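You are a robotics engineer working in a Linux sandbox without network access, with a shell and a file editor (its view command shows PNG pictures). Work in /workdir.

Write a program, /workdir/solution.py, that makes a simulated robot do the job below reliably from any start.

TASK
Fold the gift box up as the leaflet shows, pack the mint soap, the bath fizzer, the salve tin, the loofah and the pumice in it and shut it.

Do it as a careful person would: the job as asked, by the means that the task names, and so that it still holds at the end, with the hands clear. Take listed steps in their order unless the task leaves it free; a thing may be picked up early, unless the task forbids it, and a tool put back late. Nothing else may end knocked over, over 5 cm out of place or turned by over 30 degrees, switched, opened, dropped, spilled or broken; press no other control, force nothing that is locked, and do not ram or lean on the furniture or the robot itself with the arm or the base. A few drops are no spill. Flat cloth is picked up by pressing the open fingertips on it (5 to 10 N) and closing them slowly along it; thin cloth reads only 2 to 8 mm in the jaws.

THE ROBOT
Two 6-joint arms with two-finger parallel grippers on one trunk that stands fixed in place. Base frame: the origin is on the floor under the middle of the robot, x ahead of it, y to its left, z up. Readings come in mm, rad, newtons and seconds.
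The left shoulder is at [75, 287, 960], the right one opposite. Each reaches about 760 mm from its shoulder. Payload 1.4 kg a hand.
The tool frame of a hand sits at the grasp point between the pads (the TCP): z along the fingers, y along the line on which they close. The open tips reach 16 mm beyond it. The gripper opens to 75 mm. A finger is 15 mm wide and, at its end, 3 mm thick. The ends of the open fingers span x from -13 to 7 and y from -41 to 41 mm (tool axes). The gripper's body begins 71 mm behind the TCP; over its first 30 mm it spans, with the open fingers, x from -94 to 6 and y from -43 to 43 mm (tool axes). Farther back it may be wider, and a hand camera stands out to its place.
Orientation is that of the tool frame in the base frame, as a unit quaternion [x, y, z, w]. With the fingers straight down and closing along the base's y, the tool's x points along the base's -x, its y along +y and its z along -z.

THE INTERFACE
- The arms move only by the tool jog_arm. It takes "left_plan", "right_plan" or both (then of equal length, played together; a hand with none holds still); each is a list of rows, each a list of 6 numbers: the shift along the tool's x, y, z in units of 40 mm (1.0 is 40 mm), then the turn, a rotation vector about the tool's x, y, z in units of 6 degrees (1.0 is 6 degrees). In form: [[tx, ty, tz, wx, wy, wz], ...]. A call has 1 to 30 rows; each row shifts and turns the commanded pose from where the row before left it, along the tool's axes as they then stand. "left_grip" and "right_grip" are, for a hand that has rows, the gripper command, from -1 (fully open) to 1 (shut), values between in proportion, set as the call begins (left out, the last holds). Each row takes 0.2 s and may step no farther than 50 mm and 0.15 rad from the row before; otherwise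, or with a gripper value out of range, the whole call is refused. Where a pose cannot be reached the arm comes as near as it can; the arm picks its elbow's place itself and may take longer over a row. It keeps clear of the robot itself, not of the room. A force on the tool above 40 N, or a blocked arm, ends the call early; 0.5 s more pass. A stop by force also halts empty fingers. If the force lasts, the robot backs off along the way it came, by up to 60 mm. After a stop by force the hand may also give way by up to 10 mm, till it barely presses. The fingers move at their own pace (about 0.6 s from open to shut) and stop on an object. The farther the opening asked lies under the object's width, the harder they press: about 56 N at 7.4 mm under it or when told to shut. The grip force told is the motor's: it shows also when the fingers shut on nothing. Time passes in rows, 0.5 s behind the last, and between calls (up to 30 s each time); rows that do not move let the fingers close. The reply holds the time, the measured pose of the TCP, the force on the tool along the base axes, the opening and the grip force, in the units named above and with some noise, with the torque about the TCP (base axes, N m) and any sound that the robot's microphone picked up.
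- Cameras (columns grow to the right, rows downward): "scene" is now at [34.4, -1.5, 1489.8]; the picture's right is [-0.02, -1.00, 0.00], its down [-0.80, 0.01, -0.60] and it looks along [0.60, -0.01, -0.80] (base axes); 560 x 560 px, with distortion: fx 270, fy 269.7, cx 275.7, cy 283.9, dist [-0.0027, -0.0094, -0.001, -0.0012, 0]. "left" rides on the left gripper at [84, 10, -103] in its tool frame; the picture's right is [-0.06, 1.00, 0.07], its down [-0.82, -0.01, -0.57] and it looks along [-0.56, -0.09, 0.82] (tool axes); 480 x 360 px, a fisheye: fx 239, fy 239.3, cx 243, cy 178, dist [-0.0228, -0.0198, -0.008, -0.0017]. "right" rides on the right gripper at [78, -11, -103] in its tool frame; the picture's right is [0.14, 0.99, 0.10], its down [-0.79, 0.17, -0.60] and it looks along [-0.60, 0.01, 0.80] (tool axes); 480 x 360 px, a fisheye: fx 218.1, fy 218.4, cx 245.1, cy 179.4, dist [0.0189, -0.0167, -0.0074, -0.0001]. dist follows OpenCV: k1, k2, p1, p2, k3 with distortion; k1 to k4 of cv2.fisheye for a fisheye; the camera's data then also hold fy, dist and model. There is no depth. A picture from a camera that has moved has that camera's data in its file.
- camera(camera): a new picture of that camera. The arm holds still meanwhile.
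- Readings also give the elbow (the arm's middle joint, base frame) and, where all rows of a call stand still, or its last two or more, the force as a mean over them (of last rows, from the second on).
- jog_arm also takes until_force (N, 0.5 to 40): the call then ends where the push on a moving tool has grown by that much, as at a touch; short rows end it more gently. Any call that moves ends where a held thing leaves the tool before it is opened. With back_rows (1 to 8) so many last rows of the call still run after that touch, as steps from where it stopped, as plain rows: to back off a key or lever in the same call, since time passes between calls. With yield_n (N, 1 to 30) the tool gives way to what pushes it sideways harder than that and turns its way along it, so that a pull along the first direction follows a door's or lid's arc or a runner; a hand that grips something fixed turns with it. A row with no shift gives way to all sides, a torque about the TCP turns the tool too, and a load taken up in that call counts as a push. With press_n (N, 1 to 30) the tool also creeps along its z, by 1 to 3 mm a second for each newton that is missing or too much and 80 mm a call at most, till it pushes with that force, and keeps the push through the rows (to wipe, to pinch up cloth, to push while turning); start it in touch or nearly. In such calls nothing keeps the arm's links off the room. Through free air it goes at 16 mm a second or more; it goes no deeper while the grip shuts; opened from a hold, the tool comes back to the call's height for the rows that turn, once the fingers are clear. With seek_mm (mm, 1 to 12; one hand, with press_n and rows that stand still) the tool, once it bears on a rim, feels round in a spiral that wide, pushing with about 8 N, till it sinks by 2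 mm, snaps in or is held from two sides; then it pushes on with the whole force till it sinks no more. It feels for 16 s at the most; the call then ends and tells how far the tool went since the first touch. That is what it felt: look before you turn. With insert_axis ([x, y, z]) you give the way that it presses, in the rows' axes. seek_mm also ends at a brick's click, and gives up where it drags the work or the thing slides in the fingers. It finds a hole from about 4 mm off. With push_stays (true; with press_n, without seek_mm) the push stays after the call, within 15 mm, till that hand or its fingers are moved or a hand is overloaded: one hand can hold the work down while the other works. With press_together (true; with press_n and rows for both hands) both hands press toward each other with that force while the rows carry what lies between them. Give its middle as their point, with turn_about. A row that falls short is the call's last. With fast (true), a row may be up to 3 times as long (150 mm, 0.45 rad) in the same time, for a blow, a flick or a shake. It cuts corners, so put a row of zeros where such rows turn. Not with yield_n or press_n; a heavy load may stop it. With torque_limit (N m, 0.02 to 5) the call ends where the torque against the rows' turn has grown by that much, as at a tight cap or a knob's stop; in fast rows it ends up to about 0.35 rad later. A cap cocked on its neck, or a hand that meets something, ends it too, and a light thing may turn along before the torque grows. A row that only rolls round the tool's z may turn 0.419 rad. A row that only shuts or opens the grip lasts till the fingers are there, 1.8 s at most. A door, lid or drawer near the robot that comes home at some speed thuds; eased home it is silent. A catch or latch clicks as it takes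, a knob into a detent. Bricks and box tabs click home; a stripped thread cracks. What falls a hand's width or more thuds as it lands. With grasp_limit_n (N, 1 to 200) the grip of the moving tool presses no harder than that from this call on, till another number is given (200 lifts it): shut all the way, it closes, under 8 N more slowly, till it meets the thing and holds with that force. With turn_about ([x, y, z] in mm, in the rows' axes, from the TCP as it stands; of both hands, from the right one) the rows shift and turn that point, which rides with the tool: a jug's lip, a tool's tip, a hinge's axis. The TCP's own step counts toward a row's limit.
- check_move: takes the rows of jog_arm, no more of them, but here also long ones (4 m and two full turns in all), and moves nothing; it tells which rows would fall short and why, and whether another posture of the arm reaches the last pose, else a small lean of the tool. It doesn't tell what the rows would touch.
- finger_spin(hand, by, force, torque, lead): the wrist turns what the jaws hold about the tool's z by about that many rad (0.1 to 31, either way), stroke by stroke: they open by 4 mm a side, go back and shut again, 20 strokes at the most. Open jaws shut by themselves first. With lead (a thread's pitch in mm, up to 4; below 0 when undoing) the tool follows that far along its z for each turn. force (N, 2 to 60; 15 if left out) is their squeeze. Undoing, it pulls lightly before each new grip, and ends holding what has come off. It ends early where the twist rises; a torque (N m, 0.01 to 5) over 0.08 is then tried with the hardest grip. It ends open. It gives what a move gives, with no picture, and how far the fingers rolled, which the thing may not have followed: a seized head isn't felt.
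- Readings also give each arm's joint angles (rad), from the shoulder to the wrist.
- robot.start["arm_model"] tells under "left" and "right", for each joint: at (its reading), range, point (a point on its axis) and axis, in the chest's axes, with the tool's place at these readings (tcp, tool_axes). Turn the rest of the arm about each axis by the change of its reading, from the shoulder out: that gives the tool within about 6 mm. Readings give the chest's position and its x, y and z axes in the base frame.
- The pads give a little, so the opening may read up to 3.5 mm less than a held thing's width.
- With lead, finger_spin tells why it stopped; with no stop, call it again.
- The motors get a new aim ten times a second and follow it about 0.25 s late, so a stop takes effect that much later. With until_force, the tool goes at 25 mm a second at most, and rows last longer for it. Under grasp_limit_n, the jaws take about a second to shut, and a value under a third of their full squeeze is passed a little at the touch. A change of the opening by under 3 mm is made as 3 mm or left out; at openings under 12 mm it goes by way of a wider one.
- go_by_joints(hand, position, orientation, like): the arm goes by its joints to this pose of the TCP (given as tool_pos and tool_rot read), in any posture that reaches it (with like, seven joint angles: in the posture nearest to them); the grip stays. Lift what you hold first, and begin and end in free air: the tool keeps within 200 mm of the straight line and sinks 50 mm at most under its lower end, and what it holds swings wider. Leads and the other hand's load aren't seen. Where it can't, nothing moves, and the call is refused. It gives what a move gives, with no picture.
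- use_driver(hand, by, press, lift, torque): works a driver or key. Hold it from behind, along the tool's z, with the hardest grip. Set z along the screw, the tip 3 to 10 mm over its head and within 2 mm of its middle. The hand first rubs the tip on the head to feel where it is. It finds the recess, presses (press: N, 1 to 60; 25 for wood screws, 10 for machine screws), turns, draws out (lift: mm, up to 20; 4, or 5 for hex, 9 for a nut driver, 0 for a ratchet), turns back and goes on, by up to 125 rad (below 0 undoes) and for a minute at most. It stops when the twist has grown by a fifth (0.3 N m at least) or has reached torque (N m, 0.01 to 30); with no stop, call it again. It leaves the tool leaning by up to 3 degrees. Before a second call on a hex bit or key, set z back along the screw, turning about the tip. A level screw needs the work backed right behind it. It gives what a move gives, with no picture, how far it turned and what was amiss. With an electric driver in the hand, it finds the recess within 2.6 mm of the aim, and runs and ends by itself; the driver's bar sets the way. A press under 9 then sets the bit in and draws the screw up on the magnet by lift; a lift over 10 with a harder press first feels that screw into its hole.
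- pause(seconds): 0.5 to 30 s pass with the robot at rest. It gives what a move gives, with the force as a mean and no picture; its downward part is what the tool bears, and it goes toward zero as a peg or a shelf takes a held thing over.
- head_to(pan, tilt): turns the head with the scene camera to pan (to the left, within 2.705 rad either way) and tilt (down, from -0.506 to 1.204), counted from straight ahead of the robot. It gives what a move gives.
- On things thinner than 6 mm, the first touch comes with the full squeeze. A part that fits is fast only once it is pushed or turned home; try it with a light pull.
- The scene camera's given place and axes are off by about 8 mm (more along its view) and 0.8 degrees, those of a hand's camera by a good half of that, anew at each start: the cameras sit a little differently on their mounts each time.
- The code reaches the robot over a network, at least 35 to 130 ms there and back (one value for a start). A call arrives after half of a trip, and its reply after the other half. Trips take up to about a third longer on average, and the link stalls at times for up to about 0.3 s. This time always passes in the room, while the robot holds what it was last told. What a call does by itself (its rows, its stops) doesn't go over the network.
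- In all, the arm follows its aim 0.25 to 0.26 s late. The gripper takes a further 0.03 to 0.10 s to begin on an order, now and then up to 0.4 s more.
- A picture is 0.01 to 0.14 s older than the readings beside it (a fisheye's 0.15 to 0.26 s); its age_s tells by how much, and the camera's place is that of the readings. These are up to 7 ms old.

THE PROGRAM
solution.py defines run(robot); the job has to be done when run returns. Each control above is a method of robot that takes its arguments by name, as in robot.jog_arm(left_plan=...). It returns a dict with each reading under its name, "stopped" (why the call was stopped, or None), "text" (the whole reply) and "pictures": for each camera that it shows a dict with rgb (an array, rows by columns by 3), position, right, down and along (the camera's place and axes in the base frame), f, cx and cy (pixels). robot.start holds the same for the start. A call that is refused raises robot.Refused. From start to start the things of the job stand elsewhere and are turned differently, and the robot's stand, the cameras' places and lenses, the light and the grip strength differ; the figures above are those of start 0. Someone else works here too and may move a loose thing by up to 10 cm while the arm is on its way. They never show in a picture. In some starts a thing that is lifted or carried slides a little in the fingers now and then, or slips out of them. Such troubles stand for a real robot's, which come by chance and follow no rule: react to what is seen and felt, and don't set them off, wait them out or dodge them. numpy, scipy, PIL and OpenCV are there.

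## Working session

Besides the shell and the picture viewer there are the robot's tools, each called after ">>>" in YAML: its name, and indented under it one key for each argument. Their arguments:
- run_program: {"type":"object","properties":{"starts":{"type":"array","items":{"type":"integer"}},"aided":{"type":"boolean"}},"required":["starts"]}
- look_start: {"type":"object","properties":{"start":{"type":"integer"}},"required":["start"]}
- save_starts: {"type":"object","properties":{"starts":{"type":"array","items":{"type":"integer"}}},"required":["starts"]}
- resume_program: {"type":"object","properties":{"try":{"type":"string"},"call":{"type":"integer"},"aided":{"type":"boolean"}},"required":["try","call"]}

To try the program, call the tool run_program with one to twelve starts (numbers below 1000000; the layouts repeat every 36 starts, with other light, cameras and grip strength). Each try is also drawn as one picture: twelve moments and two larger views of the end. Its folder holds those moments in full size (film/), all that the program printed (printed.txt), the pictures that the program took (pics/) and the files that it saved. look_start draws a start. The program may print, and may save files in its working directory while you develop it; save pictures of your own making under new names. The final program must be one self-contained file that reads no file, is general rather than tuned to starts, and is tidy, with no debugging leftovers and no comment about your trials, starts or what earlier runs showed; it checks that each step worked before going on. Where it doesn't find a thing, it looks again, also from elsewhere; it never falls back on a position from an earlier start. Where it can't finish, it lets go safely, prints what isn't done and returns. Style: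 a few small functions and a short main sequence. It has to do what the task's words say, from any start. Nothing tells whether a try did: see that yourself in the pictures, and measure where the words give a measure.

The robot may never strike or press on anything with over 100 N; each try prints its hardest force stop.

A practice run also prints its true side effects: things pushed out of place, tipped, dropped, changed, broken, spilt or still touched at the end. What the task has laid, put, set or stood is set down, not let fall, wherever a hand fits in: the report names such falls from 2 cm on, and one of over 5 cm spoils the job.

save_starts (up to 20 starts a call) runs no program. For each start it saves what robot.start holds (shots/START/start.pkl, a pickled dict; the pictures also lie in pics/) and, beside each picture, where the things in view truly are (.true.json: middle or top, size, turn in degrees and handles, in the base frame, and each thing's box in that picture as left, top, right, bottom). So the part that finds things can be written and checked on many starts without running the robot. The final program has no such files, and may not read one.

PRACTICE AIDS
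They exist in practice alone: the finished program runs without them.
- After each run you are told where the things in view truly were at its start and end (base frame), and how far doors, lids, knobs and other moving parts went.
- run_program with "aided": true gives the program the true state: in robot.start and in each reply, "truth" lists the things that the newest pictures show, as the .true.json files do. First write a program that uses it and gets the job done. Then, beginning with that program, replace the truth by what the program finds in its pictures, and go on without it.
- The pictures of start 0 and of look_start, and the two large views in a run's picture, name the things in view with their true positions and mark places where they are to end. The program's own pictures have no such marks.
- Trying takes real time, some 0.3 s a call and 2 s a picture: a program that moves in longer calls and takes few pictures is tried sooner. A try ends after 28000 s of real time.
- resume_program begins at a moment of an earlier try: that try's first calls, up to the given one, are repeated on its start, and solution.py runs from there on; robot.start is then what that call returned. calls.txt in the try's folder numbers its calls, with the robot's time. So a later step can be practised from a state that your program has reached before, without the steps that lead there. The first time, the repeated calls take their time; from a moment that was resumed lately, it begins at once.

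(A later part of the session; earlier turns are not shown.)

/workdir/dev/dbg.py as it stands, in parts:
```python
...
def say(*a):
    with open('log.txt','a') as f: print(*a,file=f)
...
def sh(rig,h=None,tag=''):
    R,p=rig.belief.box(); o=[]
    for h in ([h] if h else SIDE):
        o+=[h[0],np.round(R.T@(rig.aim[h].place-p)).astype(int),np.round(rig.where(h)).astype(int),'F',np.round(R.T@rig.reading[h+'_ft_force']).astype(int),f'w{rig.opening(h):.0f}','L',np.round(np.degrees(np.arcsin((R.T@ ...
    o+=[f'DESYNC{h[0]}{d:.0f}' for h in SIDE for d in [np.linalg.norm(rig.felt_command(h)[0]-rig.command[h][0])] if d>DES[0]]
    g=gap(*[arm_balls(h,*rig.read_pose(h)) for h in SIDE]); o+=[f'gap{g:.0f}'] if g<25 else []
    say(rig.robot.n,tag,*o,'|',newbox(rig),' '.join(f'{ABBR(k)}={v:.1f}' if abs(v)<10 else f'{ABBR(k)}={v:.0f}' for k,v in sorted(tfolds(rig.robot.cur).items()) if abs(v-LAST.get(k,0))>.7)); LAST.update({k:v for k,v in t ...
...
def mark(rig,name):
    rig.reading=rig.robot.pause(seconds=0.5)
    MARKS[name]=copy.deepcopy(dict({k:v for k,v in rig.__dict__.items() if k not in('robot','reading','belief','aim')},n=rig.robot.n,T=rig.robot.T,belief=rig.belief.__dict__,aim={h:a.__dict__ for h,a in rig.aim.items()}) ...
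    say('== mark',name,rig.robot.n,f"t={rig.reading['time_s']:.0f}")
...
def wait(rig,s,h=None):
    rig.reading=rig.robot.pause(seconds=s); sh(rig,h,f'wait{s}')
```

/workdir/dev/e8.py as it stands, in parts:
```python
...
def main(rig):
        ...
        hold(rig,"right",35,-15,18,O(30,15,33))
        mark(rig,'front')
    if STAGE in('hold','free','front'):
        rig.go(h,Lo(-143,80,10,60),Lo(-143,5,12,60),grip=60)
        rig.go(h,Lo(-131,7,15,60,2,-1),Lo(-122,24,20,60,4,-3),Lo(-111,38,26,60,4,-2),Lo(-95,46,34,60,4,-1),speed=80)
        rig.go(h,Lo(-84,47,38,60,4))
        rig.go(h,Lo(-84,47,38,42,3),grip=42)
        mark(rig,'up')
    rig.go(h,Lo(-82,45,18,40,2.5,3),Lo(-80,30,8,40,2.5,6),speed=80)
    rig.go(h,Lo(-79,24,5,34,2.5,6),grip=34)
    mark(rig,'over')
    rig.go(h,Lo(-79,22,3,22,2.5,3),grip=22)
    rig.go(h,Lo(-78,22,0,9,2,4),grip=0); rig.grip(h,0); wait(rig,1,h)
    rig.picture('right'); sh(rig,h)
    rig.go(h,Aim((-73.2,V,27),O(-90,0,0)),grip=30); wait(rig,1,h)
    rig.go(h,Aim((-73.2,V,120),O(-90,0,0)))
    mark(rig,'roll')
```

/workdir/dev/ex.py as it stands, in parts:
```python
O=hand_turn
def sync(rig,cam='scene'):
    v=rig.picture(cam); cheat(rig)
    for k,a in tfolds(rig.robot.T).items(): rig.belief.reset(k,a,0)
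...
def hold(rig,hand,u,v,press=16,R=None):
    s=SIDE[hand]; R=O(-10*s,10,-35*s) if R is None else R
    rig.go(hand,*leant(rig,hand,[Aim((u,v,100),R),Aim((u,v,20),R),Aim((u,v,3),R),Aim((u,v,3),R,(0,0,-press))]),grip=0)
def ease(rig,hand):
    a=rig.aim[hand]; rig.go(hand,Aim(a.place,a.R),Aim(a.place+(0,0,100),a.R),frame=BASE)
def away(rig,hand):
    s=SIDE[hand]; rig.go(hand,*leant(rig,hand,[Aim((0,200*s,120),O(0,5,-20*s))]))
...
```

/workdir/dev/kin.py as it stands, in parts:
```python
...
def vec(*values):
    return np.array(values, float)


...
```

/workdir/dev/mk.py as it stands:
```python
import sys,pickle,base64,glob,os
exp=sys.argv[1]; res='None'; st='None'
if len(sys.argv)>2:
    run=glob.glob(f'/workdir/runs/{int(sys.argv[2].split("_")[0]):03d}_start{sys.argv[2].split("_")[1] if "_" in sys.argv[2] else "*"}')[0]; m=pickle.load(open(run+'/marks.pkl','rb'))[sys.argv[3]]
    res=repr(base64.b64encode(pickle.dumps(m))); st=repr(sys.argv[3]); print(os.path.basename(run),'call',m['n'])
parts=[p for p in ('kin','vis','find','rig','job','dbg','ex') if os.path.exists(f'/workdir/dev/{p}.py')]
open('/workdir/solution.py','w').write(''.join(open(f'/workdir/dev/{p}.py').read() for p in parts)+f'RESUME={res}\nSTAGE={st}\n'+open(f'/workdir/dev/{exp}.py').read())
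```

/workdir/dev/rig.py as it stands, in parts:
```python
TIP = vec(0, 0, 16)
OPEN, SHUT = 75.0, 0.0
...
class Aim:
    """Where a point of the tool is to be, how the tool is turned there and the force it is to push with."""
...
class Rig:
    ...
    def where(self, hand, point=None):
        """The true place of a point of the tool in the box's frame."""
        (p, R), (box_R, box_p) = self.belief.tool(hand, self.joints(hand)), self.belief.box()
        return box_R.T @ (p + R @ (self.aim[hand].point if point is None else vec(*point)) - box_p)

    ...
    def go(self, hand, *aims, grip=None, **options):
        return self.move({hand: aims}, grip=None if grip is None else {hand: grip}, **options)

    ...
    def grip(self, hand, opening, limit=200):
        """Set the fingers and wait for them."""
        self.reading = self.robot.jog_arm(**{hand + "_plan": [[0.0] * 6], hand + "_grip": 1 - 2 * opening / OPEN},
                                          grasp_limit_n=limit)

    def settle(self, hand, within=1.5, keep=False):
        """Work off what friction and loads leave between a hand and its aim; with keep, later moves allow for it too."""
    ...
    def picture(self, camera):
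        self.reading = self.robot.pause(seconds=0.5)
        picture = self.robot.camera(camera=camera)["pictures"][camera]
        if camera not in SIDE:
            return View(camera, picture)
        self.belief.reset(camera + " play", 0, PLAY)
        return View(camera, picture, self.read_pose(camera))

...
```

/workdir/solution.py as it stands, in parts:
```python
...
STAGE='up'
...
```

>>> resume_program:
  try: "042_start27"
  call: 215
  aided: true

```text
start 27: the program ran to its end; ended at 345 s after 13 calls; force stops 0; side effects: the hand isn't clear of gb; picture: runs/043_start27/film.png
truly, at the start (base frame, mm): gift box middle [368.0, 120.0, 733.0], turned -84.0 degrees; mint soap middle [384.0, -274.0, 752.0], turned 57.0 degrees; gift box inside top [370.0, 121.0, 735.0], turned -84.0 degrees; bath fizzer middle [412.0, -210.0, 752.0], turned -143.0 degrees; salve tin middle [305.0, -267.0, 752.0], turned -82.0 degrees; loofah middle [333.0, -169.0, 753.0]; pumice middle [378.0, -97.0, 753.0], turned 0.0 degrees; gift box front wall middle [267.0, 110.0, 733.0], turned to -0.0 degrees (shut 90.0, open 0.0); gift box wall top middle [240.0, 107.0, 733.0], turned to -0.0 degrees (shut 90.0, open 0.0); gift box inner wall middle [212.0, 104.0, 733.0], turned to -0.0 degrees (shut 90.0, open 0.0); treats board middle [362.0, -198.0, 736.0], turned 159.0 degrees; gift box right front ear middle [279.0, -11.0, 733.0], turned to -0.0 degrees (shut 90.0, open 0.0); gift box right side middle [381.0, 0.0, 733.0], turned to 0.0 degrees (shut 90.0, open 0.0); gift box left front ear middle [253.0, 230.0, 733.0], turned to -0.0 degrees (shut 90.0, open 0.0); gift box left side middle [355.0, 241.0, 733.0], turned to 0.0 degrees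 (shut 90.0, open 0.0); gift box back wall middle [469.0, 131.0, 733.0], turned to -0.0 degrees (shut 90.0, open 0.0)
truly, at the end (base frame, mm): gift box middle [380.0, 176.0, 733.0], turned -85.0 degrees; mint soap middle [384.0, -274.0, 752.0], turned 57.0 degrees; gift box inside top [381.0, 176.0, 735.0], turned -85.0 degrees; pumice middle [378.0, -97.0, 753.0], turned 0.0 degrees; gift box right back ear middle [460.0, 109.0, 762.0], turned to 86.7 degrees (shut 90.0, open 0.0); gift box back wall middle [481.0, 185.0, 733.0], turned to -0.1 degrees (shut 90.0, open 0.0); gift box inner wall middle [294.0, 169.0, 787.0], turned to 81.1 degrees (shut 90.0, open 0.0); gift box right side middle [388.0, 76.0, 758.0], turned to 80.7 degrees (shut 90.0, open 0.0); gift box wall top middle [272.0, 167.0, 775.0], turned to 25.5 degrees (shut 90.0, open 0.0); gift box left back ear middle [452.0, 256.0, 762.0], turned to 79.1 degrees (shut 90.0, open 0.0); gift box left front ear middle [300.0, 241.0, 762.0], turned to 87.6 degrees (shut 90.0, open 0.0); gift box front wall middle [288.0, 169.0, 753.0], turned to 51.6 degrees (shut 90.0, open 0.0); gift box right front ear middle [310.0, 99.0, 762.0], turned to 85.2 degrees (shut 90.0, open 0.0); gift box left side middle [371.0, 276.0, 758.0], turned to 81.4 degrees (shut 90.0, open 0.0); gift box lid middle [576.0, 193.0, 733.0], turned to 0.0 degrees (shut 90.0, open 0.0); gift box right lid wing middle [588.0, 83.0, 733.0], turned to 0.0 degrees (shut 90.0, open 0.0)
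truly, parts that move: gift box front wall turns from 90 (shut) to 0 (open) degrees: -0 at the start, -0 to 91.2 on the way, 51.6 at the end; gift box wall top turns from 90 (shut) to 0 (open) degrees: -0 at the start, -0 to 54.2 on the way, 25.5 at the end; gift box inner wall turns from 90 (shut) to 0 (open) degrees: -0 at the start, -0 to 124.9 on the way, 81.1 at the end; gift box right front ear turns from 90 (shut) to 0 (open) degrees: -0 at the start, -0 to 95.5 on the way, 85.2 at the end; gift box right side turns from 90 (shut) to 0 (open) degrees: 0 at the start, 0 to 87.5 on the way, 80.7 at the end; gift box left front ear turns from 90 (shut) to 0 (open) degrees: -0 at the start, -0 to 96.1 on the way, 87.6 at the end; gift box left side turns from 90 (shut) to 0 (open) degrees: 0 at the start, 0 to 87.5 on the way, 81.4 at the end; gift box back wall turns from 90 (shut) to 0 (open) degrees: -0 at the start, -0.9 to 0.3 on the way, -0.1 at the end
```

```bash
cd /workdir && dev/L
```

```text
216 l [-80 24 30] [-76 22 40] F [-8 0 14] w42 L [10 1] gap14 | [1 -2 -1] -0.6 front=91 inner=98 lbe=79 lfe=96 ls=82 rbe=87 rfe=96 rs=81 top=6.2
 !! 217 stopped stopped in row 1 (left hand): the held thing left the tool; the commanded pose is now the measured one
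217 l [-65 26 52] [-65 26 52] F [0 0 0] w33 L [6 1] gap13 | [0 1 0] -0.6 front=90 inner=117 lfe=90 ls=83 rfe=90 rs=83 top=9.6
== mark over 218 t=334
219 l [-79 24 22] [-70 23 33] F [-6 2 13] w24 L [5 1] gap10 | [10 -1 -1] -0.6 inner=120 ls=85 rs=85 top=18
220 l [-78 24 22] [-66 23 34] F [-3 0 14] w18 L [3 0] gap8 | inner=121 ls=86 rs=86 top=29
222 wait1 l [-78 24 22] [-70 23 33] F [-2 0 11] w9 L [2 0] gap9 | [10 -1 0] -0.6 tilt1 back=-0.9 front=91 inner=124 ls=87 rs=87 top=52
224 l [-78 24 22] [-70 23 33] F [-2 0 11] w8 L [2 0] gap9 | inner=124 top=54
225 l [-73 24 27] [-65 21 33] F [0 1 3] w30 L [2 0] gap8 | [7 -2 -1] -0.6 front=88 inner=109 top=35
226 wait1 l [-73 24 27] [-65 21 33] F [0 0 3] w30 L [2 0] gap8 | 
227 l [-73 24 120] [-71 24 116] F [0 0 -1] w30 L [1 0] | [3 0 -1] -0.6 back=-0.1 front=52 inner=81 lfe=88 ls=81 rfe=85 rs=81 top=26
== mark roll 228 t=345
```

```bash
cd /workdir
python3 - <<'E'
s=open('/workdir/dev/e8.py').read()
a=s.index("    rig.go(h,Lo(-82,45,18,40,2.5,3)")
s=s[:a]+'''    if STAGE!='over':
        rig.go(h,Lo(-82,45,18,40,2.5,3),Lo(-80,30,8,40,2.5,6),speed=80)
        rig.go(h,Lo(-79,24,5,34,2.5,6),grip=34)
        mark(rig,'over')
    rig.go(h,Lo(-79,22,3,22,2.5,3),grip=22)
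    rig.go(h,Lo(-78,22,0,9,2,4),grip=0); rig.grip(h,0); sync(rig,'right')
    rig.go(h,Lo(-78,30,0,9,0,6))
    R=O(0,0,35); r='right'
    ease(rig,r); rig.go(r,Aim((-72,-72,100),R),Aim((-72,-72,62),R)); rig.settle(r); rig.picture(r)
    mark(rig,'pinched')
    rig.go(r,Aim((-72,-72,56),R,(0,0,-8))); rig.grip(h,0,8); sh(rig)
    for F in (15,22,29): rig.go(r,Aim((-72,-72,54),R,(0,0,-F)))
    rig.picture(r); rig.grip(h,14); sh(rig); rig.grip(h,30); sh(rig)
    ease(rig,r)
    rig.go(h,Aim((-73.2,V,120),O(-90,0,0)))
    mark(rig,'roll')
'''
open('/workdir/dev/e8.py','w').write(s)
E
python3 dev/mk.py e8 43_27 over
```

```text
043_start27 call 218
```

>>> resume_program:
  try: "043_start27"
  call: 218
  aided: true

```text
start 27: the program ran to its end; ended at 357 s after 23 calls; force stops 0; side effects: none; picture: runs/044_start27/film.png
truly, at the start (base frame, mm): gift box middle [368.0, 120.0, 733.0], turned -84.0 degrees; mint soap middle [384.0, -274.0, 752.0], turned 57.0 degrees; gift box inside top [370.0, 121.0, 735.0], turned -84.0 degrees; bath fizzer middle [412.0, -210.0, 752.0], turned -143.0 degrees; salve tin middle [305.0, -267.0, 752.0], turned -82.0 degrees; loofah middle [333.0, -169.0, 753.0]; pumice middle [378.0, -97.0, 753.0], turned 0.0 degrees; gift box front wall middle [267.0, 110.0, 733.0], turned to -0.0 degrees (shut 90.0, open 0.0); gift box wall top middle [240.0, 107.0, 733.0], turned to -0.0 degrees (shut 90.0, open 0.0); gift box inner wall middle [212.0, 104.0, 733.0], turned to -0.0 degrees (shut 90.0, open 0.0); treats board middle [362.0, -198.0, 736.0], turned 159.0 degrees; gift box right front ear middle [279.0, -11.0, 733.0], turned to -0.0 degrees (shut 90.0, open 0.0); gift box right side middle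 [381.0, 0.0, 733.0], turned to 0.0 degrees (shut 90.0, open 0.0); gift box left front ear middle [253.0, 230.0, 733.0], turned to -0.0 degrees (shut 90.0, open 0.0); gift box left side middle [355.0, 241.0, 733.0], turned to 0.0 degrees (shut 90.0, open 0.0); gift box back wall middle [469.0, 131.0, 733.0], turned to -0.0 degrees (shut 90.0, open 0.0)
truly, at the end (base frame, mm): gift box middle [375.0, 168.0, 733.0], turned -90.0 degrees; gift box inside top [377.0, 168.0, 735.0], turned -90.0 degrees; bath fizzer middle [412.0, -210.0, 752.0], turned -143.0 degrees; salve tin middle [305.0, -267.0, 752.0], turned -82.0 degrees; loofah middle [333.0, -169.0, 753.0]; pumice middle [378.0, -97.0, 753.0], turned 0.0 degrees; gift box right side middle [376.0, 68.0, 758.0], turned to 80.7 degrees (shut 90.0, open 0.0); gift box right front ear middle [300.0, 96.0, 762.0], turned to 85.2 degrees (shut 90.0, open 0.0); gift box inner wall middle [291.0, 168.0, 786.0], turned to 81.1 degrees (shut 90.0, open 0.0); gift box wall top middle [268.0, 167.0, 775.0], turned to 29.7 degrees (shut 90.0, open 0.0); gift box right back ear middle [451.0, 96.0, 762.0], turned to 86.7 degrees (shut 90.0, open 0.0); gift box front wall middle [283.0, 168.0, 753.0], turned to 52.0 degrees (shut 90.0, open 0.0); gift box left front ear middle [300.0, 239.0, 762.0], turned to 87.2 degrees (shut 90.0, open 0.0); gift box left side middle [374.0, 269.0, 758.0], turned to 81.4 degrees (shut 90.0, open 0.0); gift box back wall middle [476.0, 169.0, 733.0], turned to 0.0 degrees (shut 90.0, open 0.0); gift box left back ear middle [453.0, 242.0, 762.0], turned to 79.1 degrees (shut 90.0, open 0.0)
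truly, parts that move: gift box front wall turns from 90 (shut) to 0 (open) degrees: -0 at the start, -0 to 91.2 on the way, 52 at the end; gift box wall top turns from 90 (shut) to 0 (open) degrees: -0 at the start, -0 to 56.7 on the way, 29.7 at the end; gift box inner wall turns from 90 (shut) to 0 (open) degrees: -0 at the start, -0 to 125.2 on the way, 81.1 at the end; gift box right front ear turns from 90 (shut) to 0 (open) degrees: -0 at the start, -0 to 95.5 on the way, 85.2 at the end; gift box right side turns from 90 (shut) to 0 (open) degrees: 0 at the start, 0 to 87.8 on the way, 80.7 at the end; gift box left front ear turns from 90 (shut) to 0 (open) degrees: -0 at the start, -0 to 96.1 on the way, 87.2 at the end; gift box left side turns from 90 (shut) to 0 (open) degrees: 0 at the start, 0 to 87.8 on the way, 81.4 at the end; gift box back wall turns from 90 (shut) to 0 (open) degrees: -0 at the start, -0.9 to 0.3 on the way, 0 at the end
```

```bash
cd /workdir && dev/L
```

```text
219 l [-79 24 22] [-69 23 33] F [-7 2 13] w24 L [5 1] gap10 | [10 -1 -1] -0.6 front=90 inner=120 lbe=79 lfe=90 ls=85 rbe=87 rfe=90 rs=85 top=18
220 l [-78 24 22] [-66 23 34] F [-4 0 14] w18 L [3 0] gap8 | inner=121 ls=86 rs=86 top=29
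224 l [-78 24 30] [-79 22 33] F [-1 -2 7] w8 L [0 0] gap6 | [2 -2 0] -0.6 front=91 inner=124 ls=87 rs=87 top=54
 !! 225 right hand out of reach, approached as far as the arm can row 4 (row 4: the arm would meet the other arm; short by 3.0 mm and 0.0 rad)
225 r [25 -37 97] [25 -37 97] F [9 5 0] w0 L [-1 35] gap-4 | [2 -2 0] -0.6 tilt1 back=-0.8 inner=123 top=56
 !! 226 right hand out of reach, approached as far as the arm can row 1 (row 1: the arm would meet the other arm; short by 18.0 mm and 0.105 rad)
226 r [24 -36 96] [24 -36 96] F [3 1 0] w0 L [-1 35] gap-4 | 
== mark pinched 229 t=344
 !! 230 right hand out of reach, approached as far as the arm can row 1 (row 1: the arm would meet the other arm; short by 28.0 mm and 0.087 rad)
230 r [24 -36 96] [24 -36 96] F [2 1 0] w0 L [-1 35] gap-4 | 
231 l [-78 24 30] [-78 22 33] F [-3 0 9] w9 L [0 0] r [24 -36 96] [24 -36 96] F [2 1 -1] w0 L [-1 35] gap-4 | [2 -2 -1] -0.6 back=-0.0 inner=121
 !! 232 right hand out of reach, approached as far as the arm can row 1 (row 1: the arm would meet the other arm; short by 29.0 mm and 0.087 rad)
232 r [23 -37 96] [23 -37 96] F [5 4 -1] w0 L [-1 35] gap-4 | 
233 r [-72 -72 54] [-6 -68 20] F [6 4 10] w0 L [14 31] gap1 | [2 -4 -1] -1.6 top=57
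234 r [-72 -72 54] [-8 -72 15] F [3 3 19] w0 L [14 29] gap-2 | 
237 l [-78 24 30] [-76 22 34] F [-3 1 1] w14 L [1 0] r [-72 -72 54] [-8 -73 15] F [3 2 18] w0 L [14 29] DESYNCr61 gap-1 | [2 -4 0] -1.6 front=90 inner=120 top=44
238 l [-78 24 30] [-75 21 34] F [-1 1 1] w30 L [1 0] r [-72 -72 54] [-8 -73 14] F [2 3 18] w0 L [14 29] DESYNCr63 gap-3 | [2 -4 -1] -1.6 front=89 inner=106 ls=86 rs=86 top=38
 !! 239 right hand out of reach, approached as far as the arm can row 7 (row 7: the arm would meet the other arm; short by 8.0 mm and 0.0 rad)
239 r [-41 -70 74] [-41 -70 74] F [4 2 -2] w0 L [7 37] gap0 | [-4 -8 -1] -2.6 inner=100 ls=85 rs=85 top=37
240 l [-73 24 120] [-72 23 115] F [1 0 -2] w30 L [0 -1] gap15 | [-11 -9 -1] -5.6 front=52 inner=81 lfe=87 ls=82 rfe=85 rs=81 top=30
== mark roll 241 t=357
```

```bash
cd /workdir && cat > dev/e8.py <<'E'
def main(rig):
    h='left'; V=50; DES[0]=60
    U=lambda u,w,l,o=0,F=0,D=0,V=28,a=0:Aim((u,V,w),O(-90,a,l),(F,0,-D),(0,o/2 if o else 3,16))
    Lo=lambda u,w,l,o=OPEN,F=0,D=0,V=28,a=0:Aim((u,V,w),O(-90,a,l),(F,0,-D),(0,-o/2,16))
    if STAGE in('free',):
        rig.go(h,Lo(-177,70,3,42),Lo(-177,22,3,42,0,2))
        rig.go(h,Lo(-167,22,8,28,0,2),grip=28)
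        rig.go(h,Lo(-152,22,12,14,0,2),grip=14)
        rig.go(h,U(-132,30,8,3,0,2),grip=0); rig.grip(h,0)
        rig.go(h,U(-116,36,-20,3,0,4)); wait(rig,8,h)
        rig.go(h,U(-130,40,8,3)); rig.grip(h,30); rig.go(h,U(-120,115,0,3))
        sync(rig,h)
        hold(rig,"right",35,-30,18,O(30,15,33))
        mark(rig,'front')
    L=lambda *a:Lo(*a,V=50,a=12)
    if STAGE in('free','front'):
        rig.go(h,L(-175,80,0,60),L(-155,5,15,60),grip=60)
        rig.go(h,L(-131,7,22,60,2,-1),L(-122,24,24,60,4,-3),L(-111,38,28,60,4,-2),L(-95,46,36,60,4,-1),speed=80)
        rig.go(h,L(-87,48,44,60,4))
        rig.go(h,L(-87,48,44,42,2.5),grip=42)
        mark(rig,'up')
    rig.go(h,L(-86,46,30,40,1.5,3),speed=80)
    rig.go(h,L(-84,42,15,40,1,6),speed=80)
    rig.go(h,L(-80,28,8,40,1,9),speed=80)
    rig.go(h,L(-79,22,5,34,1,9),grip=34)
    mark(rig,'over')
    rig.go(h,L(-79,22,3,22,1,5),grip=22)
    rig.go(h,L(-78,22,0,9,1,5),grip=0); rig.grip(h,0); wait(rig,1,h)
    rig.picture('right'); sh(rig,h)
    rig.go(h,L(-73.2,27,0,0),grip=30); wait(rig,1,h)
    rig.go(h,L(-73.2,120,0,0))
    mark(rig,'roll')
E
python3 dev/mk.py e8 41_27 free
```

```text
041_start27 call 195
```

>>> resume_program:
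  try: "041_start27"
  call: 195
  aided: true

```text
start 27: the program ran to its end; ended at 341 s after 34 calls; force stops 0; side effects: gb is still touched; gb roll is still touched; gb inner is still touched; picture: runs/045_start27/film.png
truly, at the start (base frame, mm): gift box middle [368.0, 120.0, 733.0], turned -84.0 degrees; mint soap middle [384.0, -274.0, 752.0], turned 57.0 degrees; gift box inside top [370.0, 121.0, 735.0], turned -84.0 degrees; bath fizzer middle [412.0, -210.0, 752.0], turned -143.0 degrees; salve tin middle [305.0, -267.0, 752.0], turned -82.0 degrees; loofah middle [333.0, -169.0, 753.0]; pumice middle [378.0, -97.0, 753.0], turned 0.0 degrees; gift box front wall middle [267.0, 110.0, 733.0], turned to -0.0 degrees (shut 90.0, open 0.0); gift box wall top middle [240.0, 107.0, 733.0], turned to -0.0 degrees (shut 90.0, open 0.0); gift box inner wall middle [212.0, 104.0, 733.0], turned to -0.0 degrees (shut 90.0, open 0.0); treats board middle [362.0, -198.0, 736.0], turned 159.0 degrees; gift box right front ear middle [279.0, -11.0, 733.0], turned to -0.0 degrees (shut 90.0, open 0.0); gift box right side middle [381.0, 0.0, 733.0], turned to 0.0 degrees (shut 90.0, open 0.0); gift box left front ear middle [253.0, 230.0, 733.0], turned to -0.0 degrees (shut 90.0, open 0.0); gift box left side middle [355.0, 241.0, 733.0], turned to 0.0 degrees (shut 90.0, open 0.0); gift box back wall middle [469.0, 131.0, 733.0], turned to -0.0 degrees (shut 90.0, open 0.0)
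truly, at the end (base frame, mm): gift box middle [411.0, 163.0, 761.0], turned -89.0 degrees; gift box inside top [413.0, 163.0, 762.0], turned -89.0 degrees; loofah middle [333.0, -169.0, 753.0]; pumice middle [378.0, -97.0, 753.0], turned 0.0 degrees; gift box left front ear middle [352.0, 234.0, 814.0], turned to 89.8 degrees (shut 90.0, open 0.0); gift box inner wall middle [347.0, 162.0, 843.0], turned to 106.3 degrees (shut 90.0, open 0.0); gift box wall top middle [324.0, 162.0, 839.0], turned to -1.5 degrees (shut 90.0, open 0.0); gift box right back ear middle [493.0, 90.0, 760.0], turned to 83.2 degrees (shut 90.0, open 0.0); gift box front wall middle [332.0, 162.0, 812.0], turned to 51.4 degrees (shut 90.0, open 0.0); gift box back wall middle [507.0, 164.0, 733.0], turned to 21.1 degrees (shut 90.0, open 0.0); gift box right side middle [421.0, 63.0, 784.0], turned to 80.6 degrees (shut 90.0, open 0.0); gift box left side middle [419.0, 263.0, 784.0], turned to 81.4 degrees (shut 90.0, open 0.0); gift box right front ear middle [352.0, 91.0, 815.0], turned to 85.5 degrees (shut 90.0, open 0.0); gift box left back ear middle [493.0, 237.0, 759.0], turned to 79.2 degrees (shut 90.0, open 0.0); gift box lid middle [603.0, 165.0, 733.0], turned to -0.0 degrees (shut 90.0, open 0.0); gift box right lid wing middle [607.0, 54.0, 733.0], turned to 0.0 degrees (shut 90.0, open 0.0)
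truly, parts that move: gift box front wall turns from 90 (shut) to 0 (open) degrees: -0 at the start, -0 to 81.4 on the way, 51.4 at the end; gift box wall top turns from 90 (shut) to 0 (open) degrees: -0 at the start, -24 to 12.4 on the way, -1.5 at the end; gift box inner wall turns from 90 (shut) to 0 (open) degrees: -0 at the start, -0 to 120.7 on the way, 106.3 at the end; gift box right front ear turns from 90 (shut) to 0 (open) degrees: -0 at the start, -0 to 88.8 on the way, 85.5 at the end; gift box right side turns from 90 (shut) to 0 (open) degrees: 0 at the start, 0 to 90.7 on the way, 80.6 at the end; gift box left front ear turns from 90 (shut) to 0 (open) degrees: -0 at the start, -0 to 98.9 on the way, 89.8 at the end; gift box left side turns from 90 (shut) to 0 (open) degrees: 0 at the start, 0 to 90.4 on the way, 81.4 at the end; gift box back wall turns from 90 (shut) to 0 (open) degrees: -0 at the start, -0.6 to 21.1 on the way, 21.1 at the end
```

```bash
cd /workdir && dev/L
```

```text
196 l [-177 28 22] [-179 26 21] F [-1 0 1] w42 L [3 0] | [2 -2 -1] -0.6 front=16 lbe=79 lfe=88 ls=81 rbe=87 rfe=84 rs=81 top=1.3
197 l [-167 28 22] [-171 28 20] F [1 -1 0] w28 L [6 0] | [7 -3 -1] -0.6 front=13 inner=3.2 top=2.7
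198 l [-152 28 22] [-156 29 22] F [-3 0 4] w15 L [9 1] | [17 -2 1] -0.6 tilt1 front=5.3 inner=15 top=12
199 l [-132 28 30] [-125 28 39] F [0 2 9] w2 L [11 2] | [18 -2 2] -1.6 tilt2 front=1.9 inner=69 top=8.6
201 l [-116 28 36] [-107 29 39] F [-2 0 6] w2 L [-17 2] | inner=99 top=7.6
202 wait8 l [-116 28 36] [-107 29 39] F [0 0 5] w2 L [-17 2] | 
203 l [-130 28 40] [-125 29 42] F [2 0 3] w2 L [9 1] | [15 -2 2] -1.6 tilt1 front=2.8 inner=75 top=4.4
205 l [-120 28 115] [-121 28 113] F [3 -2 -2] w30 L [0 1] | [16 -2 -1] -1.6 front=9.2 inner=57 top=1.8
208 r [35 -30 3] [34 -33 1] F [3 2 19] w0 L [-2 35] | [1 -8 -1] -1.6 rbe=85 rs=91
== mark front 209 t=320
210 l [-155 50 5] [-156 48 6] F [2 0 -2] w60 L [14 -12] | 
211 l [-95 50 46] [-94 49 46] F [-1 1 -2] w60 L [35 -12] | [2 -8 -1] -1.6 front=65 lfe=90 ls=77 rbe=84 rfe=88 rs=89
212 l [-87 50 48] [-85 50 49] F [-3 -1 -4] w60 L [40 -11] | [2 -8 -1] -2.6 front=78 rfe=89
213 l [-87 50 48] [-81 50 55] F [-6 1 7] w51 L [40 -11] | [3 -8 -1] -2.6 front=79 inner=84 top=-24
== mark up 214 t=327
215 l [-86 50 46] [-78 49 54] F [-6 1 13] w51 L [32 -11] | front=81 inner=87 top=-21
216 l [-84 50 42] [-82 49 51] F [-7 2 18] w50 L [16 -11] | front=77 inner=92 top=-5.2
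217 l [-80 50 28] [-89 51 46] F [-8 1 30] w50 L [7 -11] | front=71 inner=104 lfe=96 ls=78 rs=88 top=-2.4
218 l [-79 50 22] [-84 50 46] F [-9 2 37] w50 L [4 -11] | front=74 lfe=99
== mark over 219 t=332
220 l [-79 50 22] [-78 50 47] F [-7 2 29] w50 L [4 -11] | inner=105 ls=79
221 l [-78 50 22] [-81 50 43] F [-5 1 27] w50 L [0 -11] | front=61 inner=121 lfe=93 ls=90 rs=90 top=-1.1
223 wait1 l [-78 50 22] [-81 50 43] F [-5 1 27] w50 L [0 -11] | 
225 l [-78 50 22] [-81 50 43] F [-5 0 26] w50 L [0 -11] | 
226 l [-73 50 27] [-76 49 44] F [-3 1 16] w50 L [0 -11] | 
227 wait1 l [-73 50 27] [-76 50 44] F [-4 1 17] w50 L [0 -11] | 
228 l [-73 50 120] [-58 49 107] F [4 -1 -10] w50 L [2 -11] | [8 -9 27] -1.6 tilt21 back=21 front=51 inner=106 lfe=90 ls=81 rfe=86 rs=81
== mark roll 229 t=341
```

```bash
cd /workdir && python3 - <<'E'
s=open('/workdir/dev/e8.py').read()
a=s.index("        rig.go(h,L(-87,48,44,60,4))"); b=s.index("    rig.go(h,L(-80,28,8")
s=s[:a]+'''        rig.go(h,L(-84,48,30,60,4)); wait(rig,4,h)
        Up=lambda *a:U(*a,V=50,a=12)
        rig.go(h,L(-122,36,20,60),L(-125,105,10,60)); rig.go(h,Up(-130,112,10,38),Up(-126,78,15,38),grip=38)
        rig.go(h,Up(-105,79,28,38),Up(-85,81,36,38,1))
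        rig.go(h,Up(-62,78,42,38,1,1))
        mark(rig,'up')
    rig.go(h,L(-87,48,30,36,0,4),speed=80,grip=35)
    rig.go(h,L(-85,42,15,36,0,7),speed=80)
'''+s[b:].replace('8,40,1,9','8,36,1,9').replace('34,1,9),grip=34','30,1,9),grip=30')
open('/workdir/dev/e8.py','w').write(s)
E
python3 dev/mk.py e8 45_27 front
```

```text
045_start27 call 209
```

>>> resume_program:
  try: "045_start27"
  call: 209
  aided: true

```text
start 27: the program ran to its end; ended at 352 s after 24 calls; force stops 0; side effects: gb is still touched; gb right back ear is still touched; picture: runs/046_start27/film.png
truly, at the start (base frame, mm): gift box middle [368.0, 120.0, 733.0], turned -84.0 degrees; mint soap middle [384.0, -274.0, 752.0], turned 57.0 degrees; gift box inside top [370.0, 121.0, 735.0], turned -84.0 degrees; bath fizzer middle [412.0, -210.0, 752.0], turned -143.0 degrees; salve tin middle [305.0, -267.0, 752.0], turned -82.0 degrees; loofah middle [333.0, -169.0, 753.0]; pumice middle [378.0, -97.0, 753.0], turned 0.0 degrees; gift box front wall middle [267.0, 110.0, 733.0], turned to -0.0 degrees (shut 90.0, open 0.0); gift box wall top middle [240.0, 107.0, 733.0], turned to -0.0 degrees (shut 90.0, open 0.0); gift box inner wall middle [212.0, 104.0, 733.0], turned to -0.0 degrees (shut 90.0, open 0.0); treats board middle [362.0, -198.0, 736.0], turned 159.0 degrees; gift box right front ear middle [279.0, -11.0, 733.0], turned to -0.0 degrees (shut 90.0, open 0.0); gift box right side middle [381.0, 0.0, 733.0], turned to 0.0 degrees (shut 90.0, open 0.0); gift box left front ear middle [253.0, 230.0, 733.0], turned to -0.0 degrees (shut 90.0, open 0.0); gift box left side middle [355.0, 241.0, 733.0], turned to 0.0 degrees (shut 90.0,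 open 0.0); gift box back wall middle [469.0, 131.0, 733.0], turned to -0.0 degrees (shut 90.0, open 0.0)
truly, at the end (base frame, mm): gift box middle [406.0, 163.0, 733.0], turned -90.0 degrees; gift box inside top [408.0, 163.0, 735.0], turned -90.0 degrees; loofah middle [333.0, -169.0, 753.0]; pumice middle [378.0, -97.0, 753.0], turned 0.0 degrees; gift box right back ear middle [483.0, 94.0, 759.0], turned to 82.6 degrees (shut 90.0, open 0.0); gift box back wall middle [507.0, 164.0, 733.0], turned to 0.0 degrees (shut 90.0, open 0.0); gift box right side middle [406.0, 66.0, 758.0], turned to 87.7 degrees (shut 90.0, open 0.0); gift box inner wall middle [309.0, 163.0, 797.0], turned to 70.2 degrees (shut 90.0, open 0.0); gift box left front ear middle [332.0, 234.0, 762.0], turned to 88.9 degrees (shut 90.0, open 0.0); gift box wall top middle [297.0, 163.0, 775.0], turned to 2.5 degrees (shut 90.0, open 0.0); gift box left back ear middle [484.0, 237.0, 762.0], turned to 79.2 degrees (shut 90.0, open 0.0); gift box right front ear middle [331.0, 94.0, 759.0], turned to 85.6 degrees (shut 90.0, open 0.0); gift box front wall middle [314.0, 163.0, 753.0], turned to 52.2 degrees (shut 90.0, open 0.0); gift box left side middle [405.0, 263.0, 758.0], turned to 81.4 degrees (shut 90.0, open 0.0); gift box lid middle [603.0, 165.0, 733.0], turned to -0.1 degrees (shut 90.0, open 0.0); gift box right lid wing middle [607.0, 54.0, 733.0], turned to 0.0 degrees (shut 90.0, open 0.0)
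truly, parts that move: gift box front wall turns from 90 (shut) to 0 (open) degrees: -0 at the start, -0 to 91.6 on the way, 52.2 at the end; gift box wall top turns from 90 (shut) to 0 (open) degrees: -0 at the start, -3.7 to 14.2 on the way, 2.5 at the end; gift box inner wall turns from 90 (shut) to 0 (open) degrees: -0 at the start, -0 to 125.2 on the way, 70.2 at the end; gift box right front ear turns from 90 (shut) to 0 (open) degrees: -0 at the start, -0 to 124.7 on the way, 85.6 at the end; gift box right side turns from 90 (shut) to 0 (open) degrees: 0 at the start, 0 to 91.7 on the way, 87.7 at the end; gift box left front ear turns from 90 (shut) to 0 (open) degrees: -0 at the start, -0 to 121.1 on the way, 88.9 at the end; gift box left side turns from 90 (shut) to 0 (open) degrees: 0 at the start, 0 to 90.2 on the way, 81.4 at the end; gift box back wall turns from 90 (shut) to 0 (open) degrees: -0 at the start, -0 to -0 on the way, 0 at the end
```

```bash
cd /workdir && dev/L
```

```text
210 l [-155 50 5] [-156 48 6] F [2 -1 -2] w60 L [14 -12] | [1 -8 -1] -1.6 front=9.3 inner=57 lbe=79 lfe=88 rbe=85 rfe=84 rs=90 top=1.8
211 l [-95 50 46] [-94 49 46] F [0 1 -2] w60 L [35 -12] | [2 -8 -1] -1.6 front=65 lfe=90 ls=77 rbe=84 rs=89
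212 l [-84 50 48] [-83 50 49] F [-5 1 -2] w60 L [30 -12] | [2 -8 -1] -2.6 front=80
213 wait4 l [-84 50 48] [-83 50 49] F [-3 1 -1] w60 L [30 -12] | 
214 l [-125 50 105] [-128 50 103] F [0 1 -2] w60 L [9 -12] | front=43 rfe=85
215 l [-126 50 78] [-126 49 79] F [-1 0 3] w38 L [15 -12] | 
216 l [-85 50 81] [-86 49 82] F [-1 3 2] w38 L [34 -11] | front=60 inner=62 rfe=87 top=2.6
217 l [-62 50 78] [-66 50 76] F [-4 -1 2] w38 L [35 -12] | front=70 inner=74 top=4.8
== mark up 218 t=336
219 l [-87 50 48] [-93 50 45] F [-3 2 4] w35 L [28 -12] | inner=92 top=7.7
220 l [-85 50 42] [-79 47 44] F [-2 0 6] w35 L [16 -12] | [3 -8 -1] -2.6 front=89 lfe=116 ls=83
221 l [-80 50 28] [-77 50 42] F [-11 0 25] w35 L [10 -11] | front=92 inner=87 lfe=121 ls=86 rbe=83 rfe=125 rs=88 top=14
222 l [-79 50 22] [-74 50 43] F [-12 -1 34] w34 L [7 -10] | inner=93 lfe=120 rfe=123 top=9.9
== mark over 223 t=341
224 l [-79 50 22] [-71 50 44] F [-11 1 28] w32 L [6 -10] | inner=104 lfe=118 ls=88 rfe=121 rs=89 top=-0.3
225 l [-78 50 22] [-65 50 44] F [-12 0 26] w32 L [4 -10] | rs=89
227 wait1 l [-78 50 22] [-65 49 46] F [-9 -1 26] w30 L [3 -10] | inner=110 lfe=116 ls=90 rfe=120 rs=91 top=-3.6
229 l [-78 50 22] [-66 49 46] F [-9 -1 26] w29 L [3 -10] | inner=112 rs=92
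230 l [-73 50 27] [-63 49 34] F [1 -1 5] w30 L [2 -11] | front=88 inner=125 lfe=89 ls=88 rs=88 top=10
231 wait1 l [-73 50 27] [-63 49 34] F [1 0 4] w30 L [2 -11] | 
232 l [-73 50 120] [-75 51 117] F [-1 -1 -4] w29 L [-1 -11] | front=52 inner=70 rfe=86 top=2.5
== mark roll 233 t=352
```

```bash
cd /workdir
cat > dev/e8.py <<'E'
def main(rig):
    h='left'; V=58; DES[0]=60
    L=lambda u,w,l,o=OPEN,F=0,D=0,a=0:Aim((u,V,w),O(-90,a,l),(F,0,-D),(0,-o/2,16))
    if STAGE in('front',):
        rig.go(h,L(-143,80,10,60),L(-143,5,12,60),grip=60)
        rig.go(h,L(-131,7,15,60,2,-1),L(-122,24,20,60,4,-3),L(-111,38,26,60,4,-2),L(-95,46,34,60,4,-1),L(-84,48,40,60,4),speed=80)
        rig.go(h,L(-84,48,40,42,3),grip=42)
        mark(rig,'up')
        rig.go(h,L(-83,45,18,40,2,3),L(-82,30,8,40,1,6),speed=80)
        rig.go(h,L(-82,20,4,40,0,7))
        rig.go(h,L(-79,20,3,22,1,3),grip=22)
        rig.go(h,L(-78,20,0,9,1,4),grip=0); rig.grip(h,0)
        ease(rig,'right'); away(rig,'right')
        mark(rig,'pinched')
    rig.grip(h,0,10); rig.picture('right'); sh(rig,h)
    P=lambda a,D,w=55:Aim((-73.5,V-94*np.cos(np.radians(a))-87*np.sin(np.radians(a)),w),O(-90,-a,0),(0,0,-D),(-94,0,-71))
    rig.go(h,L(-78,20,0,9,0,8,-15)); rig.go(h,L(-78,20,0,9,0,8,-25))
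    for a,D in ((29,8),(31,16),(33,24),(35,30),(37,35)): rig.go(h,P(a,D)); say('   tip',rig.where(h,TIP))
    wait(rig,3,h); rig.picture('right')
    rig.go(h,P(30,0)); rig.grip(h,30); sh(rig,h)
    rig.go(h,L(-73.2,120,0,0))
    mark(rig,'roll')
E
python3 dev/mk.py e8 41_27 front
```

```text
041_start27 call 210
```

>>> resume_program:
  try: "041_start27"
  call: 210
  aided: true

```text
start 27: the program ran to its end; ended at 359 s after 29 calls; force stops 0; side effects: none; picture: runs/047_start27/film.png
truly, at the start (base frame, mm): gift box middle [368.0, 120.0, 733.0], turned -84.0 degrees; mint soap middle [384.0, -274.0, 752.0], turned 57.0 degrees; gift box inside top [370.0, 121.0, 735.0], turned -84.0 degrees; bath fizzer middle [412.0, -210.0, 752.0], turned -143.0 degrees; salve tin middle [305.0, -267.0, 752.0], turned -82.0 degrees; loofah middle [333.0, -169.0, 753.0]; pumice middle [378.0, -97.0, 753.0], turned 0.0 degrees; gift box front wall middle [267.0, 110.0, 733.0], turned to -0.0 degrees (shut 90.0, open 0.0); gift box wall top middle [240.0, 107.0, 733.0], turned to -0.0 degrees (shut 90.0, open 0.0); gift box inner wall middle [212.0, 104.0, 733.0], turned to -0.0 degrees (shut 90.0, open 0.0); treats board middle [362.0, -198.0, 736.0], turned 159.0 degrees; gift box right front ear middle [279.0, -11.0, 733.0], turned to -0.0 degrees (shut 90.0, open 0.0); gift box right side middle [381.0, 0.0, 733.0], turned to 0.0 degrees (shut 90.0, open 0.0); gift box left front ear middle [253.0, 230.0, 733.0], turned to -0.0 degrees (shut 90.0, open 0.0); gift box left side middle [355.0, 241.0, 733.0], turned to 0.0 degrees (shut 90.0, open 0.0); gift box back wall middle [469.0, 131.0, 733.0], turned to -0.0 degrees (shut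 90.0, open 0.0)
truly, at the end (base frame, mm): gift box middle [382.0, 179.0, 733.0], turned -86.0 degrees; mint soap middle [384.0, -274.0, 752.0], turned 57.0 degrees; gift box inside top [384.0, 179.0, 735.0], turned -86.0 degrees; bath fizzer middle [412.0, -210.0, 752.0], turned -143.0 degrees; salve tin middle [305.0, -267.0, 752.0], turned -82.0 degrees; loofah middle [333.0, -169.0, 753.0]; pumice middle [378.0, -97.0, 753.0], turned 0.0 degrees; gift box inner wall middle [290.0, 172.0, 793.0], turned to 81.0 degrees (shut 90.0, open 0.0); gift box left front ear middle [303.0, 244.0, 762.0], turned to 88.2 degrees (shut 90.0, open 0.0); gift box wall top middle [273.0, 170.0, 775.0], turned to 7.7 degrees (shut 90.0, open 0.0); gift box front wall middle [290.0, 172.0, 753.0], turned to 51.2 degrees (shut 90.0, open 0.0); gift box left side middle [374.0, 279.0, 758.0], turned to 81.4 degrees (shut 90.0, open 0.0); gift box right side middle [390.0, 78.0, 758.0], turned to 80.6 degrees (shut 90.0, open 0.0); gift box right front ear middle [312.0, 101.0, 762.0], turned to 85.1 degrees (shut 90.0, open 0.0); gift box right back ear middle [462.0, 111.0, 762.0], turned to 86.7 degrees (shut 90.0, open 0.0); gift box left back ear middle [455.0, 258.0, 762.0], turned to 79.1 degrees (shut 90.0, open 0.0)
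truly, parts that move: gift box front wall turns from 90 (shut) to 0 (open) degrees: -0 at the start, -0 to 92.8 on the way, 51.2 at the end; gift box wall top turns from 90 (shut) to 0 (open) degrees: -0 at the start, -3.7 to 20 on the way, 7.7 at the end; gift box inner wall turns from 90 (shut) to 0 (open) degrees: -0 at the start, -0 to 132.6 on the way, 81 at the end; gift box right front ear turns from 90 (shut) to 0 (open) degrees: -0 at the start, -0 to 105 on the way, 85.1 at the end; gift box right side turns from 90 (shut) to 0 (open) degrees: 0 at the start, 0 to 87.5 on the way, 80.6 at the end; gift box left front ear turns from 90 (shut) to 0 (open) degrees: -0 at the start, -0 to 103.9 on the way, 88.2 at the end; gift box left side turns from 90 (shut) to 0 (open) degrees: 0 at the start, 0 to 87.5 on the way, 81.4 at the end; gift box back wall turns from 90 (shut) to 0 (open) degrees: -0 at the start, -0 to 0.1 on the way, -0 at the end
```

```bash
cd /workdir && dev/L
```

```text
211 l [-143 58 5] [-142 56 5] F [1 -1 0] w60 L [12 0] | [1 -2 -1] -0.6 front=11 inner=80 lbe=79 lfe=88 ls=81 rbe=87 rfe=83 rs=80 top=1.7
212 l [-84 58 48] [-85 56 48] F [-5 2 1] w60 L [34 -2] | front=79 lfe=90 ls=76 rfe=87 rs=80
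213 l [-84 58 48] [-82 57 50] F [-3 2 1] w42 L [34 3] | front=85 rfe=88
== mark up 214 t=329
215 l [-82 58 30] [-75 58 46] F [-8 0 25] w42 L [11 2] | front=93 inner=84 lfe=103 ls=79 rfe=105 top=8.7
216 l [-82 58 20] [-77 59 45] F [-11 -1 32] w42 L [7 2] | top=10
217 l [-79 58 20] [-70 59 46] F [-11 -3 27] w36 L [6 2] | [2 -2 -1] -0.6 front=92 inner=102 lfe=100 ls=81 rfe=101 rs=81 top=-3.5
218 l [-78 58 20] [-65 59 46] F [-10 -2 26] w33 L [4 3] | inner=104 ls=82 rfe=101 rs=82
220 r [35 -15 103] [36 -18 99] F [9 5 0] w0 L [0 37] DESYNCr67 gap4 | [4 -2 -1] -1.6 front=90 inner=131 lfe=90 ls=86 rfe=90 rs=86 top=11
221 r [0 -200 120] [0 -199 118] F [5 2 0] w0 L [5 20] | inner=132
== mark pinched 222 t=340
225 l [-78 58 20] [-75 59 45] F [-6 -3 28] w11 L [1 2] | ls=87 top=13
226 l [-78 58 20] [-75 59 44] F [-3 -4 25] w12 L [2 18] | inner=131 rs=87 top=16
227 l [-78 58 20] [-75 60 44] F [-3 -4 21] w13 L [1 28] | top=19
228 l [-73 -66 55] [-76 -58 65] F [-2 0 16] w13 L [2 34] | [3 6 -1] -2.6 top=20
 tip [-69.5 68.3 45.]
229 l [-73 -67 55] [-77 -59 64] F [-2 4 22] w14 L [1 34] | [2 6 0] -2.6 
 tip [-71.5 67.4 45.5]
230 l [-73 -68 55] [-78 -60 62] F [1 3 29] w14 L [0 36] | [1 7 1] -1.6 tilt1 inner=130
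 tip [-73.9 67. 46.]
231 l [-73 -69 55] [-82 -58 60] F [0 1 33] w11 L [-1 38] | [0 6 -1] -1.6 inner=126 ls=86 rs=86 top=16
 tip [-78.3 69.4 49.9]
232 l [-73 -69 55] [-82 -58 59] F [0 1 38] w9 L [-1 40] | inner=123 top=18
 tip [-78.9 69.5 53.9]
233 wait3 l [-73 -69 55] [-82 -58 59] F [0 1 37] w9 L [-1 40] | 
236 l [-73 -67 55] [-80 -57 70] F [0 -5 9] w9 L [1 36] | [0 7 -1] -1.6 inner=126 top=16
237 l [-73 -67 55] [-78 -59 66] F [0 -1 12] w31 L [1 35] | [-1 7 -1] -1.6 front=85 inner=113 lfe=89 rfe=89 top=11
238 l [-73 58 120] [-72 55 119] F [2 -1 0] w30 L [0 0] | [5 2 -1] -1.6 front=51 inner=81 lfe=88 ls=81 rfe=85 rs=81 top=7.7
== mark roll 239 t=359
```

```bash
cd /workdir
grep -n -E "(ls|rs|side)=1[3-9][0-9]" runs/*/log.txt runs/0[01]*/printed.txt | sed 's/  */ /g' | cut -c1-220 | head -20; grep -n "lean=\|crease(rig" runs/01[6-9]*/solution.py runs/02[01]*/solution.py | cut -c1-200
```

```text
runs/020_start27/log.txt:38:65 l [ 0 68 3] [ 2.1 67.7 -0.9] F [-1 2 19] w12 | [-1.8 -4. -0.8] 0.0 lbe=-5.3 lfe=-5.3 ls=138
runs/020_start27/log.txt:39:66 wait3 l [ 0 68 3] [ 1.5 73.3 -1.8] F [ 1 3 22] w4 | [-1.8 -4. -0.8] 0.0 lbe=-12 lfe=-11 ls=142
runs/020_start27/log.txt:40:67 l [ 0 68 3] [ 3.4 73.9 7.7] F [ 1 1 10] w3 | [ -0.5 -10.2 -0.8] -1.0 lbe=-10 lfe=-9.9 ls=140
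runs/021_start27/log.txt:45:122 l [ 0 -90 3] [ 4.3 -90.4 13.6] F [ 2 3 10] w3 | [ 2.4 -16.3 -0.8] 0.4 ls=80 rbe=-4.3 rfe=-4.2 rs=140
runs/021_start27/log.txt:46:123 wait3 l [ 0 -90 3] [ 4.4 -89.9 13. ] F [-1 2 10] w2 | [ 2.4 -16.3 -0.8] 0.4 ls=80 rbe=-12 rfe=-11 rs=142
runs/017_start27/solution.py:592:def crease(rig,hand,hinge,out,width,flip=1,press=24,squeeze=17,lean=50):
runs/017_start27/solution.py:615:    crease(rig,'left',(0,96.5),(0,1),49.5)
runs/018_start27/solution.py:592:def crease(rig,hand,hinge,out,width,flip=1,press=24,squeeze=17,lean=50):
runs/018_start27/solution.py:615:    crease(rig,'left',(0,96.5),(0,1),49.5)
runs/019_start27/solution.py:592:def crease(rig,hand,hinge,out,width,flip=1,press=24,squeeze=17,lean=50):
runs/019_start27/solution.py:613:    crease(rig,'left',(0,96.5),(0,1),49.5)
runs/020_start27/solution.py:592:def crease(rig,hand,name,hinge,out,width,flip=1,press=24,lean=48):
runs/020_start27/solution.py:613:    crease(rig,'left','left side',(0,96.5),(0,1),49.5)
runs/021_start27/solution.py:595:def crease(rig,hand,name,hinge,out,width,flip=1,press=24,lean=53):
runs/021_start27/solution.py:635:    crease(rig,'left','right side',(0,-96.5),(0,-1),49.5,flip=-1)
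```

```bash
cd /workdir && cat > dev/e9.py <<'E'
def flatten(rig,hand,s,forces=(8,15,25),secs=10):
    def P(a,F=0,r=38,lift=0):
        c,n=np.cos(np.radians(a)),np.sin(np.radians(a)); push=vec(0,-s*n,c)
        return Aim(vec(0,s*(96.5+r*c),1.5+r*n+lift)-4*push,O(0,8,-s*np.interp(a,(60,170),(30,10))),F*push)
    rig.go(hand,P(50,lift=70),P(50),grip=0); rig.go(hand,P(80,1),P(105,2),P(130,4),P(150,6),speed=80)
    for F in forces: rig.go(hand,P(160,F))
    wait(rig,secs,hand)
    rig.go(hand,P(150,4),P(125,2),P(100,1),P(75),P(50),P(50,lift=70),speed=60)
def main(rig):
    DES[0]=60
    VERB[0]=0; away(rig,'left'); sync(rig,'scene'); hold(rig,'right',0,-10,18); VERB[0]=1
    rig.picture('right')
    flatten(rig,'left',1)
    mark(rig,'flat')
E
python3 dev/mk.py e9 21_27 sides
```

```text
021_start27 call 127
```

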